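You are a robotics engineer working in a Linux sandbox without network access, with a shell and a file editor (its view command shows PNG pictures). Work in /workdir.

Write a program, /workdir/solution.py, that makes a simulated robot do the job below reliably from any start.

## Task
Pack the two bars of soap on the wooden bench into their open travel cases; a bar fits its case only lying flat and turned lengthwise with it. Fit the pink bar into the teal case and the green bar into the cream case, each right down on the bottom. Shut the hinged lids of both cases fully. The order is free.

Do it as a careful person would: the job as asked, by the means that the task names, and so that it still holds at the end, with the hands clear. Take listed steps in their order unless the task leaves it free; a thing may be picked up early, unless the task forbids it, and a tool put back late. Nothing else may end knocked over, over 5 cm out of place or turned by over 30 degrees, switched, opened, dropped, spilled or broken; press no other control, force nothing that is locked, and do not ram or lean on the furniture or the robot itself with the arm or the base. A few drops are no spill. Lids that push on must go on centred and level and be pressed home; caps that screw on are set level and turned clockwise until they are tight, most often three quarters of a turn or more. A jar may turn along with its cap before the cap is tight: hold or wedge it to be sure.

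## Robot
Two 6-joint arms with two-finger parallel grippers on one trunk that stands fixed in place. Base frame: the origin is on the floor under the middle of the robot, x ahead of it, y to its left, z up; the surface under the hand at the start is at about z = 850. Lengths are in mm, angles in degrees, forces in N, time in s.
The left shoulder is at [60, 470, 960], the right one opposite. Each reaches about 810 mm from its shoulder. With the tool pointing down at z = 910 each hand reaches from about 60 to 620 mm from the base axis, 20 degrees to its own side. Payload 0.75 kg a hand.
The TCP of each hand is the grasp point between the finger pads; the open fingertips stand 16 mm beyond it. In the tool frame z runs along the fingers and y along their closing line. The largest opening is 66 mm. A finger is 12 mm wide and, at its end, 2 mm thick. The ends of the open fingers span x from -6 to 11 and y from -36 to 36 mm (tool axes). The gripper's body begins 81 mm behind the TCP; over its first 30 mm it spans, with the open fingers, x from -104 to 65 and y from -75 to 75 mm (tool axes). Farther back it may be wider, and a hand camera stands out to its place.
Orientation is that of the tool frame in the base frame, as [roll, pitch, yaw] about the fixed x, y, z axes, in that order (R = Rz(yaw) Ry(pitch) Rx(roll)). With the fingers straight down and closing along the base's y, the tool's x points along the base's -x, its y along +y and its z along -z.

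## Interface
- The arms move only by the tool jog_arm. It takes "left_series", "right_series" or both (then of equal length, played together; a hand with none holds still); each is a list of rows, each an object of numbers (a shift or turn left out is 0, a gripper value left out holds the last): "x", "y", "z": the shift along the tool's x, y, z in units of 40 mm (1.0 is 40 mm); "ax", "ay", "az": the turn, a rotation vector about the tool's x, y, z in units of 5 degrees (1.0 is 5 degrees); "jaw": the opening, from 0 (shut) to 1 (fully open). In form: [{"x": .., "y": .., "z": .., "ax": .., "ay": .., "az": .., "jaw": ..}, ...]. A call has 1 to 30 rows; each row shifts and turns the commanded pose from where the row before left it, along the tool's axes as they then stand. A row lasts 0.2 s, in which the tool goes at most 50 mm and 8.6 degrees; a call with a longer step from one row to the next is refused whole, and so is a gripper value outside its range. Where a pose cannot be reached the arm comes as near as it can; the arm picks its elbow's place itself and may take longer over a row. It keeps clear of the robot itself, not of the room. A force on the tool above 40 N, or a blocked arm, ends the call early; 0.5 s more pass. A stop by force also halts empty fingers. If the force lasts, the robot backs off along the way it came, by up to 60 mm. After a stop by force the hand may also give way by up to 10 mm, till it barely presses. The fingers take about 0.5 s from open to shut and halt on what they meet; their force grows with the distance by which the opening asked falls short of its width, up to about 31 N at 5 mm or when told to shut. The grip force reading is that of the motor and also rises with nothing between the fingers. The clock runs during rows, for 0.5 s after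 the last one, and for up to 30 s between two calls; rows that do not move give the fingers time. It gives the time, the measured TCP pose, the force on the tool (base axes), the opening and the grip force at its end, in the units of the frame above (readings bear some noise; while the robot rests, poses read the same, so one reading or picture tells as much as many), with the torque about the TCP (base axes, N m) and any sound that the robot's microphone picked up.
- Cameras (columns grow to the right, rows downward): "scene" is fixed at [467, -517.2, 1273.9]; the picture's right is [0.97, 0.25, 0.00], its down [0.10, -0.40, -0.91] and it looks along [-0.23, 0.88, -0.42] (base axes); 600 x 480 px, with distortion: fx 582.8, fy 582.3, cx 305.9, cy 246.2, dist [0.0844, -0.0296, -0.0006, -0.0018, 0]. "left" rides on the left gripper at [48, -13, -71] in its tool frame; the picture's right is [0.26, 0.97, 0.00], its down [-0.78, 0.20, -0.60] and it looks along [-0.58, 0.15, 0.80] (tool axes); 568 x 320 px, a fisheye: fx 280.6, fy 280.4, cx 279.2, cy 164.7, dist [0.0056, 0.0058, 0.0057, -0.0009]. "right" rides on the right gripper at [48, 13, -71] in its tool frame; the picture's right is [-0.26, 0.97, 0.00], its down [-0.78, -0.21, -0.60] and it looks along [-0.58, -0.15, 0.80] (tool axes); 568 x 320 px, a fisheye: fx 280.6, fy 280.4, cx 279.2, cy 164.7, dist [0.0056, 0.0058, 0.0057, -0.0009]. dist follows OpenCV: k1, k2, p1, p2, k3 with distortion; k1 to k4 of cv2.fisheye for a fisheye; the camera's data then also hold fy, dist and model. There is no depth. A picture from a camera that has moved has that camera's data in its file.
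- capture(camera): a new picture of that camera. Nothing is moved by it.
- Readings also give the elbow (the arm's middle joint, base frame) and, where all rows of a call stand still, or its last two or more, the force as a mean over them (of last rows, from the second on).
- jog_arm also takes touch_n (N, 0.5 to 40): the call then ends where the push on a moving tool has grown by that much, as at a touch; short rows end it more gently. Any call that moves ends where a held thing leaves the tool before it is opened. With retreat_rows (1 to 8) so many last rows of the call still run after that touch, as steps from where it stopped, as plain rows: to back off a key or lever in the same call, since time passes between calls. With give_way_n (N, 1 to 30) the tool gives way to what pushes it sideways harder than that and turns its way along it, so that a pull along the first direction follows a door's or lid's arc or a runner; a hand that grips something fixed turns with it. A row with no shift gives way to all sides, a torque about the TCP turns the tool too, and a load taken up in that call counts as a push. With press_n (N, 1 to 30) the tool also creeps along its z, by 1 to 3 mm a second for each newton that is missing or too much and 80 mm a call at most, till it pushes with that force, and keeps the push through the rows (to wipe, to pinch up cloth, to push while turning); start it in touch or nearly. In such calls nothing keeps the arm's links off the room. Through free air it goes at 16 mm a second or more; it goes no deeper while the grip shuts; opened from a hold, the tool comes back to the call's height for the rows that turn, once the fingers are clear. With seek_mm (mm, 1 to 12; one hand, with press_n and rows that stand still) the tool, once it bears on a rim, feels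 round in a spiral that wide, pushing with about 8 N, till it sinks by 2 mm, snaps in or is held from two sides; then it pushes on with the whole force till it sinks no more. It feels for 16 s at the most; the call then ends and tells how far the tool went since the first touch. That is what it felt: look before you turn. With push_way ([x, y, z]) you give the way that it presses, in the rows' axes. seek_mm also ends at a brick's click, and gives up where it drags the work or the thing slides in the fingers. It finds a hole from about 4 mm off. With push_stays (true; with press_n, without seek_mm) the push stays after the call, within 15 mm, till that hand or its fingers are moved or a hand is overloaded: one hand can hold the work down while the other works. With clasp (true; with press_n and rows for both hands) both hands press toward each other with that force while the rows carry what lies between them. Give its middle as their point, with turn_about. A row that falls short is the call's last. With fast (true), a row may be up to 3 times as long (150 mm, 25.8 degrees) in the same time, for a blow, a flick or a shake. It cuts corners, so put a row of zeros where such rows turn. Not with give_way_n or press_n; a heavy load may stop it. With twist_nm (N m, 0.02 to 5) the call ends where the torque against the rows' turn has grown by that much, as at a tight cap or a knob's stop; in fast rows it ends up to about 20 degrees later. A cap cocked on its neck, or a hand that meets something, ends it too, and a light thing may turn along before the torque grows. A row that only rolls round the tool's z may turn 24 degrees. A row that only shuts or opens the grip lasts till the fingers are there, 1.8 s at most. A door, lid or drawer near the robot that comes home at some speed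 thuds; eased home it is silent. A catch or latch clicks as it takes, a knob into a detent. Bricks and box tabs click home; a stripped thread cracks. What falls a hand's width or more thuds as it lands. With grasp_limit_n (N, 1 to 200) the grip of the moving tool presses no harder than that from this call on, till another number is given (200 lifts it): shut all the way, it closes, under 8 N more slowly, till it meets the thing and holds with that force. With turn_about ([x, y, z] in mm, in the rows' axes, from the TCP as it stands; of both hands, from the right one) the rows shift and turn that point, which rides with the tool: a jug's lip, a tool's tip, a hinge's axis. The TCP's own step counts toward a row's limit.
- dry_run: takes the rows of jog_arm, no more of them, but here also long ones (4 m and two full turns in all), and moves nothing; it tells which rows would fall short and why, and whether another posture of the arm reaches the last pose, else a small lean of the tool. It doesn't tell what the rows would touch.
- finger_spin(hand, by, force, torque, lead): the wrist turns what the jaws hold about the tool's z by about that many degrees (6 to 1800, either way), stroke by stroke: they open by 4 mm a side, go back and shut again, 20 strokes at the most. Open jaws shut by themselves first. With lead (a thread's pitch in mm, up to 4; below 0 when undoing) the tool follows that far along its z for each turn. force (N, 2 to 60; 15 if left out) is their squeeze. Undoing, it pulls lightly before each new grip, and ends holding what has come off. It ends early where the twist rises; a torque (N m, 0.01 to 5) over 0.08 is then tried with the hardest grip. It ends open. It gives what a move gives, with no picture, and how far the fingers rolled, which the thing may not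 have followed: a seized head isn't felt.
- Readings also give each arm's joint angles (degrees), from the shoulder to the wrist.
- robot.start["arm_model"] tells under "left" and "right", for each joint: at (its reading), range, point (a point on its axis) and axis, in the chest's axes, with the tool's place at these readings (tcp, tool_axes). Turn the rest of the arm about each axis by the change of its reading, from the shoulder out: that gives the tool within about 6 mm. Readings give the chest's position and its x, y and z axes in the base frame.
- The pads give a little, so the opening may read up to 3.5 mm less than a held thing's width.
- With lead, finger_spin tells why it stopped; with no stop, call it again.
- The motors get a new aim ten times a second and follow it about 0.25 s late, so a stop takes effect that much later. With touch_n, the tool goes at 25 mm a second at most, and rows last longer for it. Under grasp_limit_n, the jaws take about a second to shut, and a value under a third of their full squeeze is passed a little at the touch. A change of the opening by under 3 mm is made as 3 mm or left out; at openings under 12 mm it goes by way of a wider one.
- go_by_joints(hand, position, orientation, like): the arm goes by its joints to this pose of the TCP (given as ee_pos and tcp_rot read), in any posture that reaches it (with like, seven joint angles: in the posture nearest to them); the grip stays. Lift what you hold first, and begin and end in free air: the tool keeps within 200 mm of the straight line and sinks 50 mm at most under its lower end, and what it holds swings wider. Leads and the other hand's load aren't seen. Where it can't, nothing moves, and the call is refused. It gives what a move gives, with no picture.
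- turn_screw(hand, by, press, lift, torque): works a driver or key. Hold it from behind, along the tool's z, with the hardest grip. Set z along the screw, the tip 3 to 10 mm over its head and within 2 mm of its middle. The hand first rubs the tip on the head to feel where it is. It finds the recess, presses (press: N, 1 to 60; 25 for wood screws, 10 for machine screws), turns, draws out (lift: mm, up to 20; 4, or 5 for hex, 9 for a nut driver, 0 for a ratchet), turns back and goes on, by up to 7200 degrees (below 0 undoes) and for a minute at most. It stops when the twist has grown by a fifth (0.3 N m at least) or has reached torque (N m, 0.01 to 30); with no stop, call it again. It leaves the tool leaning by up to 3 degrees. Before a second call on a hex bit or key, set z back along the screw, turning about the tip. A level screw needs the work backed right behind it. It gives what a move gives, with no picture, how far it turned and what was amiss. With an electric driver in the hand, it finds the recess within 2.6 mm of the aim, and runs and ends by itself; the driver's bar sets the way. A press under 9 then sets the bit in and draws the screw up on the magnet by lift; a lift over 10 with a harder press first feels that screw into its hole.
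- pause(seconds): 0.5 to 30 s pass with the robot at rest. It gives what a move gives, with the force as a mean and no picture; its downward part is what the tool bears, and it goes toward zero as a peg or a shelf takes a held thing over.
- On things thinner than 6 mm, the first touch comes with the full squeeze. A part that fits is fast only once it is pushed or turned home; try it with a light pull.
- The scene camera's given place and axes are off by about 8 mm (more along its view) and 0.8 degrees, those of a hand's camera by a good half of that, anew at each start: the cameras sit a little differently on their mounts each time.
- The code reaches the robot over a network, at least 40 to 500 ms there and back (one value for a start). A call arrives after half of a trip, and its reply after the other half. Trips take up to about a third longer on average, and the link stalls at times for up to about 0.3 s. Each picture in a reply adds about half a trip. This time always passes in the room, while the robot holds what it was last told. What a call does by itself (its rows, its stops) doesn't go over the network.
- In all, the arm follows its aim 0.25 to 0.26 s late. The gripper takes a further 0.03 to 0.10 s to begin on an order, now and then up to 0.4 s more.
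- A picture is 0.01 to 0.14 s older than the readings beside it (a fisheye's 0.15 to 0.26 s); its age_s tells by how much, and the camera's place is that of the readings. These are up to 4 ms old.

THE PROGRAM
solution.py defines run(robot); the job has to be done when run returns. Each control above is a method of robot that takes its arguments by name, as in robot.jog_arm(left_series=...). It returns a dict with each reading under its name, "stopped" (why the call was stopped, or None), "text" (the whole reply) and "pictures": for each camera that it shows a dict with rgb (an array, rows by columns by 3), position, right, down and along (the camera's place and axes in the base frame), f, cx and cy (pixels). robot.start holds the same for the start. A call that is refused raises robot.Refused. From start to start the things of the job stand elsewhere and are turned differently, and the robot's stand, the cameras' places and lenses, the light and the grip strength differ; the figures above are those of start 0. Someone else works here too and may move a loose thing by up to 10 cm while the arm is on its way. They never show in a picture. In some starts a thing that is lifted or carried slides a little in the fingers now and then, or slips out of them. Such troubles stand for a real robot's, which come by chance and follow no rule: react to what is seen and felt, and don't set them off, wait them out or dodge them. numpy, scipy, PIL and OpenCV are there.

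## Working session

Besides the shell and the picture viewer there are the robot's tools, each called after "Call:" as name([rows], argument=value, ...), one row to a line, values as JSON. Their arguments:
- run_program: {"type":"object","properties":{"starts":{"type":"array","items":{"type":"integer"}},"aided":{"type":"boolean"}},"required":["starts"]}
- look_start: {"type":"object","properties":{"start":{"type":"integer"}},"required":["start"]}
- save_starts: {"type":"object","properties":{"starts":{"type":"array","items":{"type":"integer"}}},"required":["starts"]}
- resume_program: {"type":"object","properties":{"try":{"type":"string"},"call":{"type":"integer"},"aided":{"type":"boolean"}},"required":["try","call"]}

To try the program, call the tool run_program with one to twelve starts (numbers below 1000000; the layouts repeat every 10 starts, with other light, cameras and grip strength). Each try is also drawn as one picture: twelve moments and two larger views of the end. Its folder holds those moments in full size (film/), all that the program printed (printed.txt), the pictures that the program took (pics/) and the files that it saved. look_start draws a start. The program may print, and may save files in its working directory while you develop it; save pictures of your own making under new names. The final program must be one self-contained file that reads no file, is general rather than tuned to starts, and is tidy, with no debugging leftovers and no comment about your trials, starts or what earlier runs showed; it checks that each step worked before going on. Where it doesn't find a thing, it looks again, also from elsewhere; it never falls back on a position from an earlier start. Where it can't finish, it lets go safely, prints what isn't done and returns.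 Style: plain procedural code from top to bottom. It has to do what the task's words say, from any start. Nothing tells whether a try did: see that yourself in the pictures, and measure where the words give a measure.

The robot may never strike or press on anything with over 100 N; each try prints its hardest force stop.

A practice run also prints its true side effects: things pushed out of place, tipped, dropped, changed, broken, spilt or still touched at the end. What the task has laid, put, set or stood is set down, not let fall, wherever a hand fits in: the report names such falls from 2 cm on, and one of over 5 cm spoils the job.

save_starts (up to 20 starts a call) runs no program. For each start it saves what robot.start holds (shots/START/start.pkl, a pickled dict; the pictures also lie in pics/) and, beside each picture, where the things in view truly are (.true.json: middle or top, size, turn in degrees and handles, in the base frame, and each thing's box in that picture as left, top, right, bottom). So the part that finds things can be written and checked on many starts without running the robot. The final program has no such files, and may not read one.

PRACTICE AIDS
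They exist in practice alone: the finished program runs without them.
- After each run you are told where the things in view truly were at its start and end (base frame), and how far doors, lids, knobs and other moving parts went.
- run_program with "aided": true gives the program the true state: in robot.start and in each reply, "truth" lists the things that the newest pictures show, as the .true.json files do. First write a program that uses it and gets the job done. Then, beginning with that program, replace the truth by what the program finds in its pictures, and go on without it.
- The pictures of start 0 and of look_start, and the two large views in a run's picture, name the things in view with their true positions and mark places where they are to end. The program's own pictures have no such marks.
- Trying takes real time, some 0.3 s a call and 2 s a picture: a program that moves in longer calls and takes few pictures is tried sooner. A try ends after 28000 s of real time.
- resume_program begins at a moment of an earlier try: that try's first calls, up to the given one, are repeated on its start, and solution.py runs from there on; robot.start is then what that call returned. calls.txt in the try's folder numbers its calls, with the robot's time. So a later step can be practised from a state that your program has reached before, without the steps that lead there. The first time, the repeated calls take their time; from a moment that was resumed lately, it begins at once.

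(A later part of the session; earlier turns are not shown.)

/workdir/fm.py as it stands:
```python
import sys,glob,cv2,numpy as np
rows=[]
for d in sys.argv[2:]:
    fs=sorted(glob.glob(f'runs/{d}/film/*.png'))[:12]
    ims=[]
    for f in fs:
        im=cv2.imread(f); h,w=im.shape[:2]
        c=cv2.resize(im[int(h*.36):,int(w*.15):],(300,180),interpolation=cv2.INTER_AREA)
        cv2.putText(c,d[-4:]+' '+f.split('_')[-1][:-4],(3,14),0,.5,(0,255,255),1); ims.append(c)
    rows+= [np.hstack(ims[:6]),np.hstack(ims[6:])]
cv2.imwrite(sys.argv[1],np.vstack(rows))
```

View /tmp/h8.png

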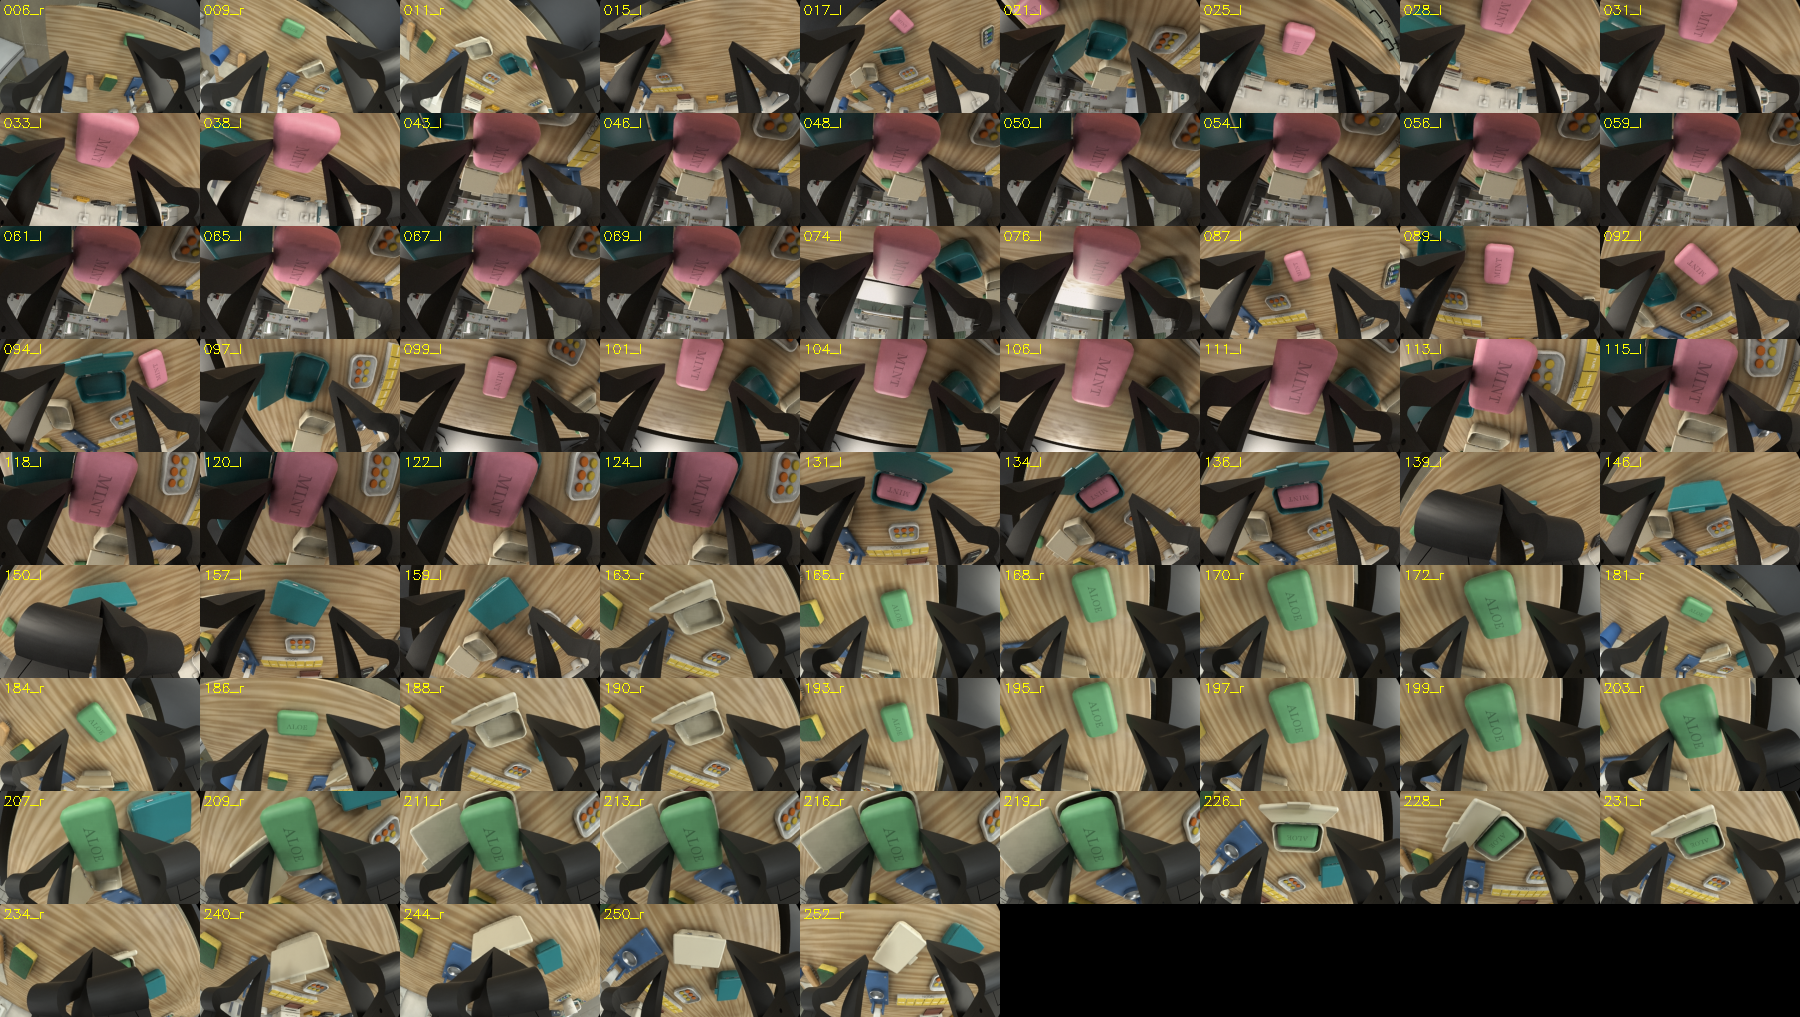

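View /tmp/h9.png

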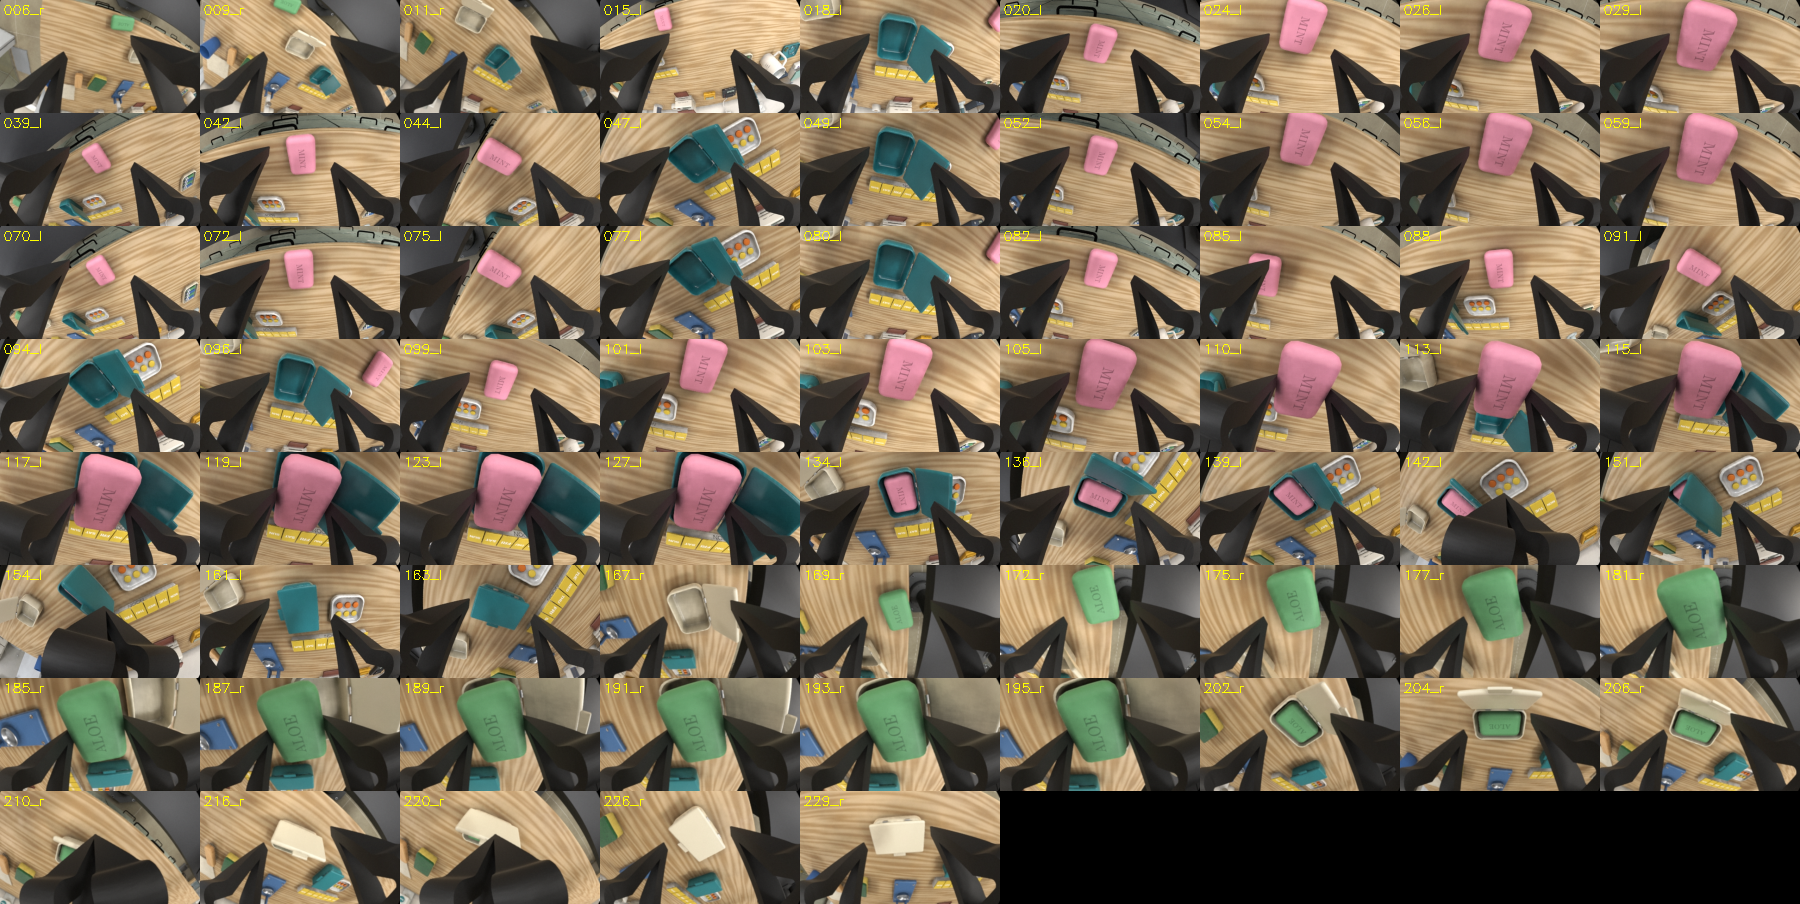

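View /tmp/h5.png

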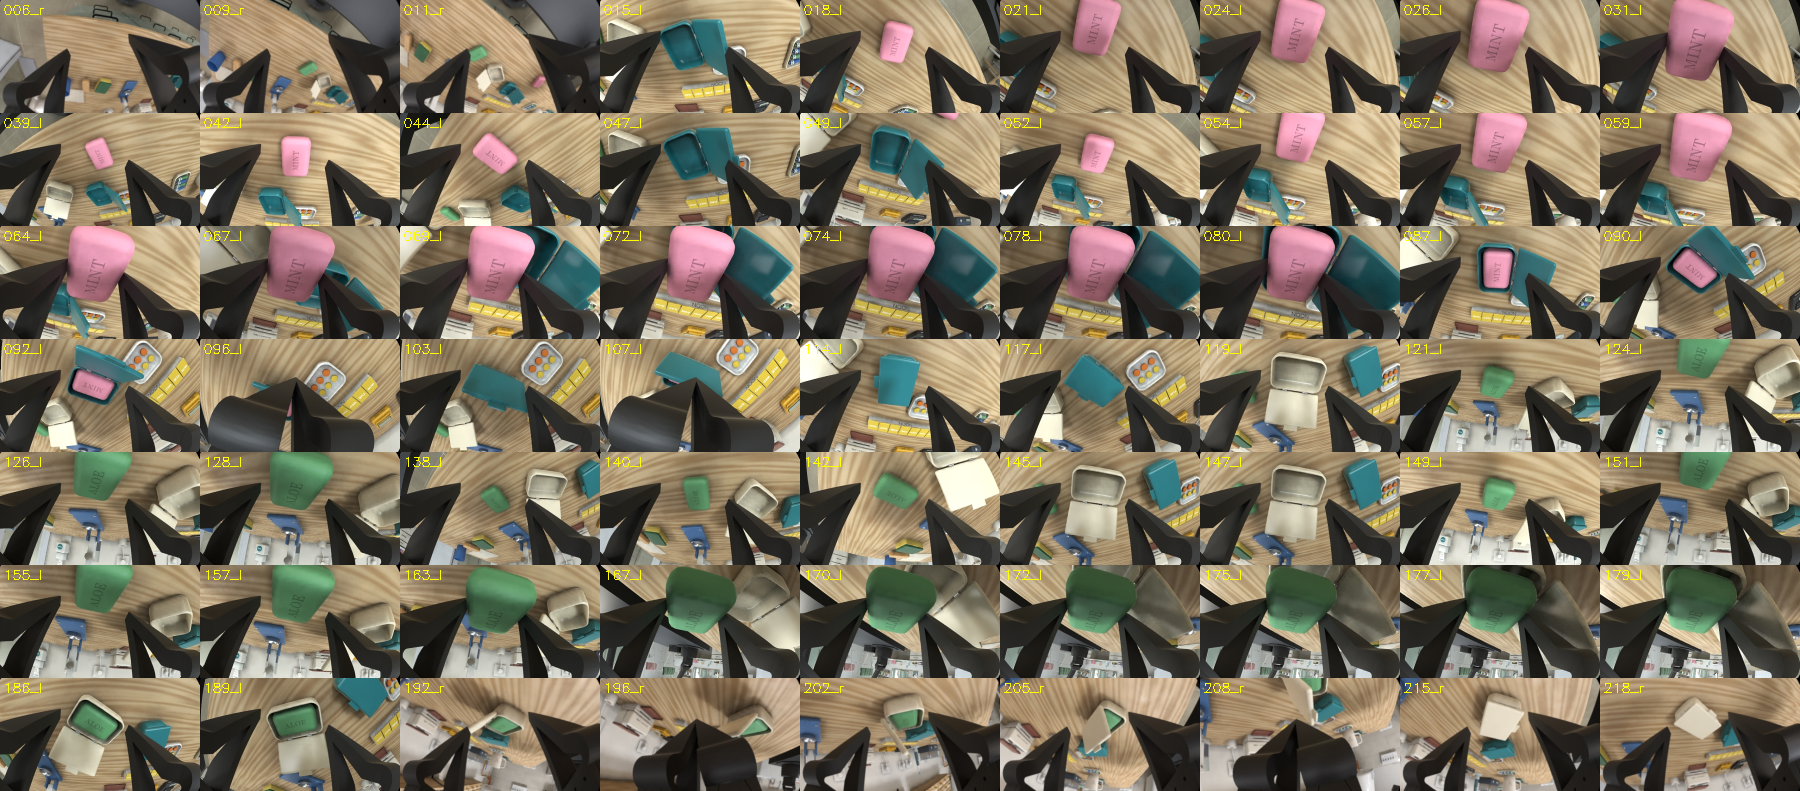

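View /tmp/h0.png

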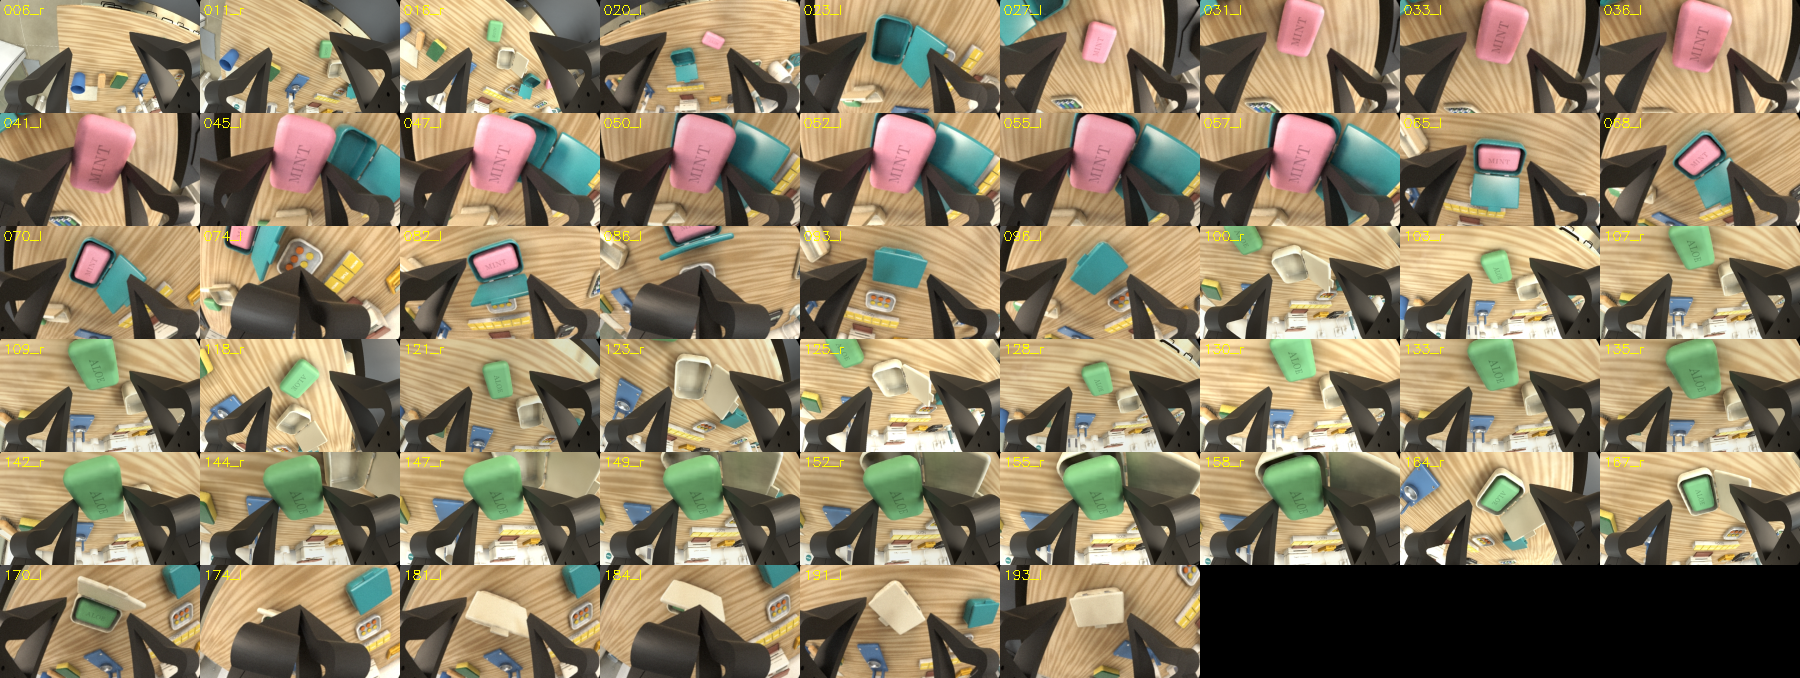

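```bash
cd /workdir && python3 fm.py /tmp/fd.png 025_start73511 025_start73513 025_start73514 025_start73516; md5sum solution.py runs/025_start73519/solution.py runs/024_start1000/solution.py; cat src/p*.py | md5sum
```

```text
1a98c56cb2db0730fda4b7907241655e  solution.py
1a98c56cb2db0730fda4b7907241655e  runs/025_start73519/solution.py
1a98c56cb2db0730fda4b7907241655e  runs/024_start1000/solution.py
1a98c56cb2db0730fda4b7907241655e  -
```

View /tmp/fd.png

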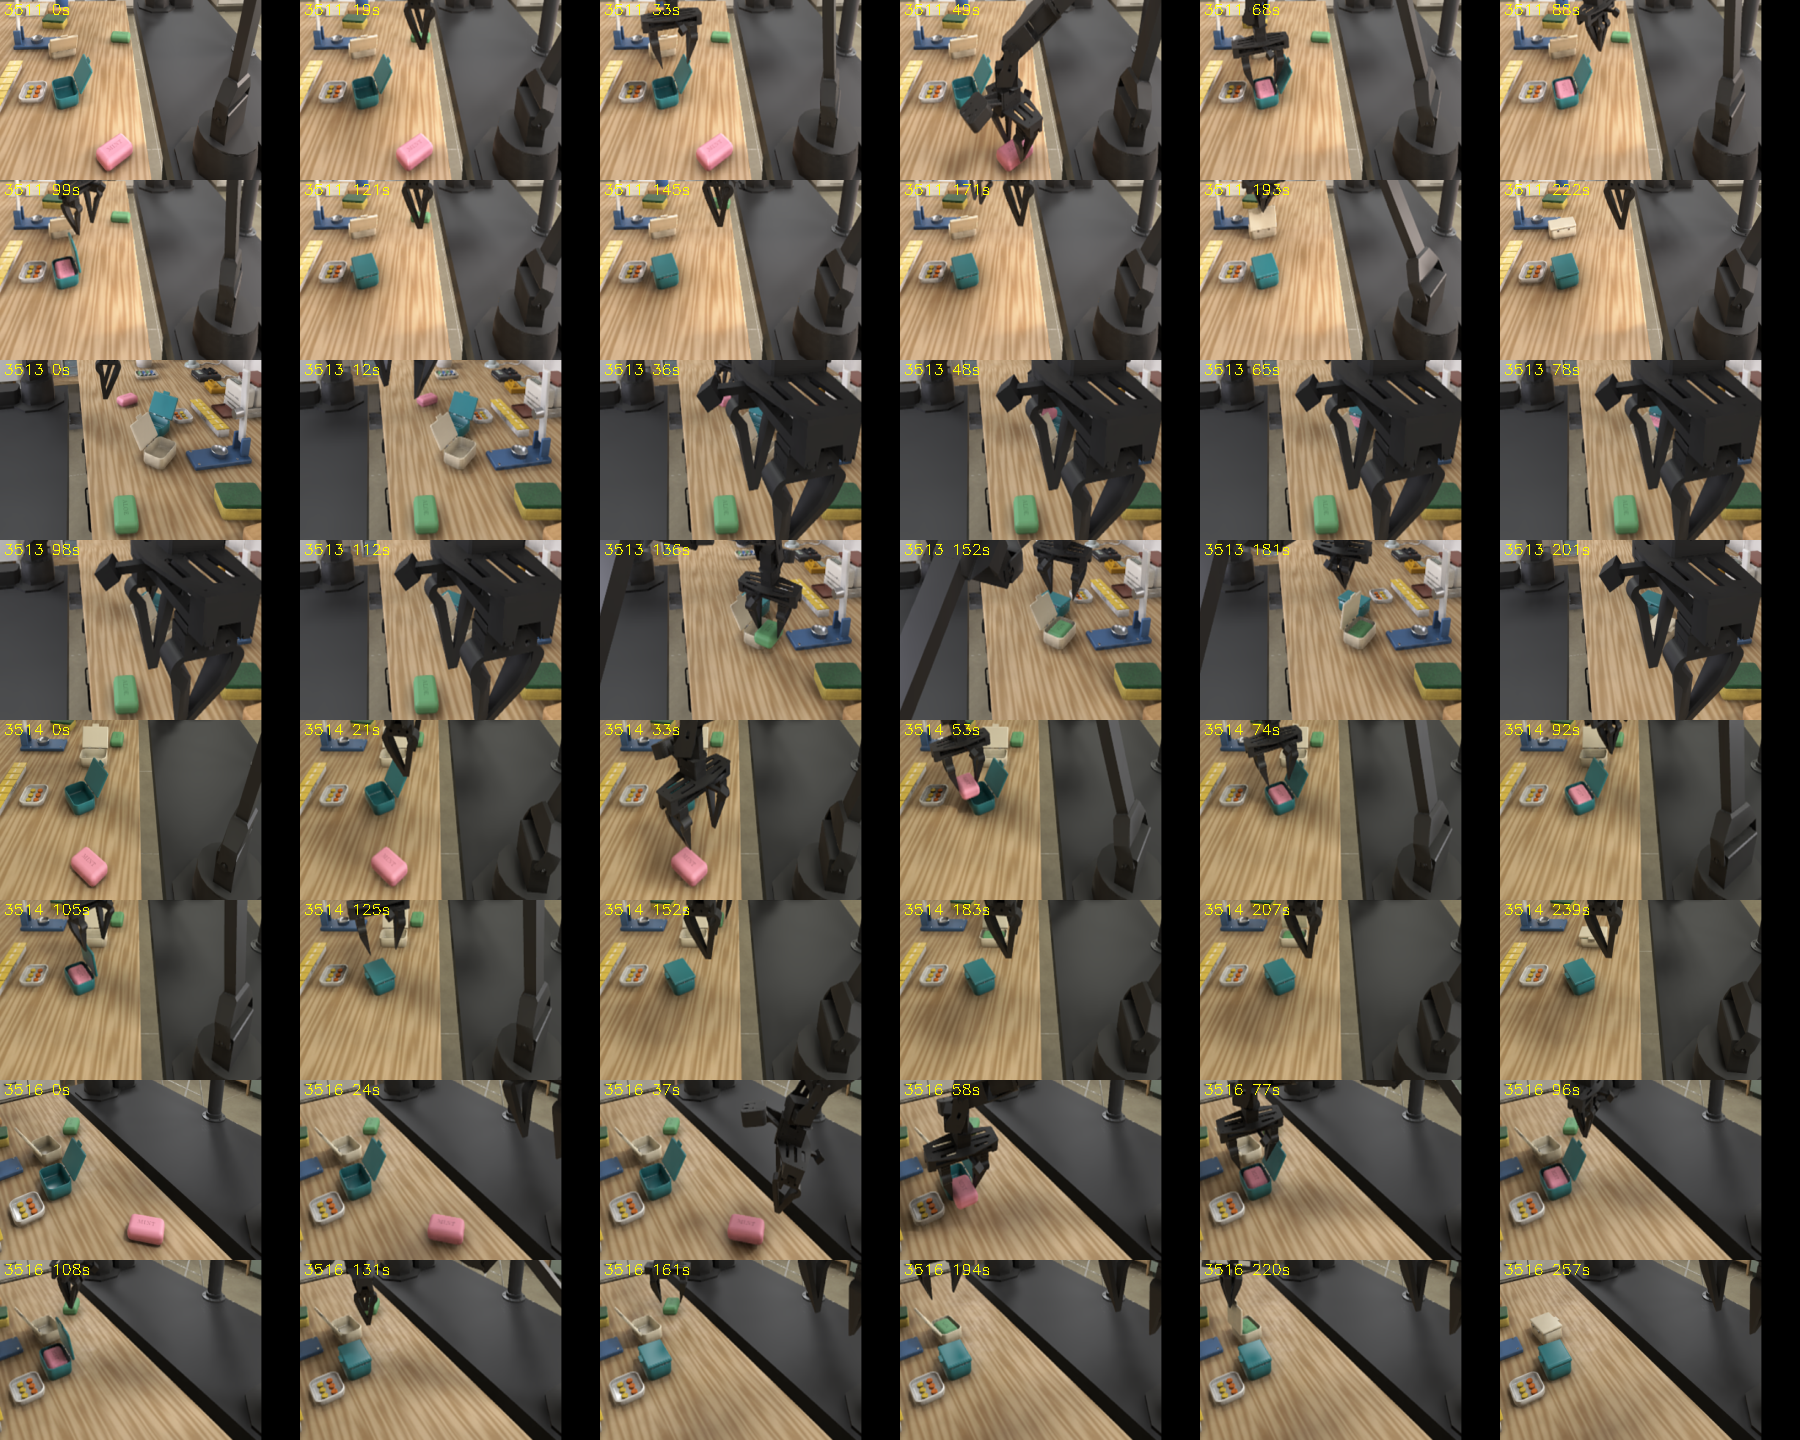

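```bash
cd /workdir && python3 - <<'EOF'
import glob,cv2,numpy as np
rows=[]
for d,sl in (('025_start73511',slice(-8,None)),('025_start73513',slice(15,23))):
    fs=sorted(f for f in glob.glob(f'runs/{d}/pics/*.png') if '000_' not in f.split('/')[-1])[sl]
    ims=[]
    for f in fs:
        c=cv2.resize(cv2.imread(f),(320,180),interpolation=cv2.INTER_AREA); cv2.putText(c,d[-5:]+' '+f.split('/')[-1][:5],(3,14),0,.5,(0,255,255),1); ims.append(c)
    rows+=[np.hstack(ims[:4]),np.hstack(ims[4:])]
cv2.imwrite('/tmp/h.png',np.vstack(rows))
EOF
```

```text
(no output)
```

View /tmp/h.png

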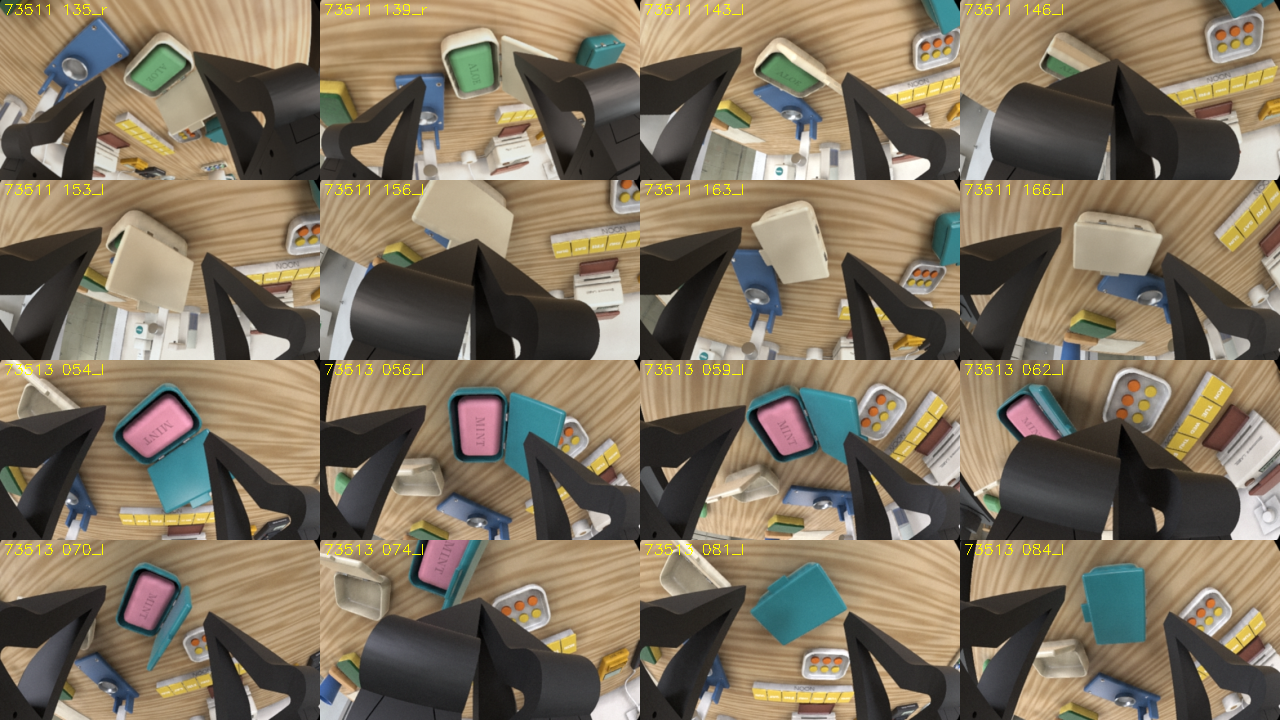

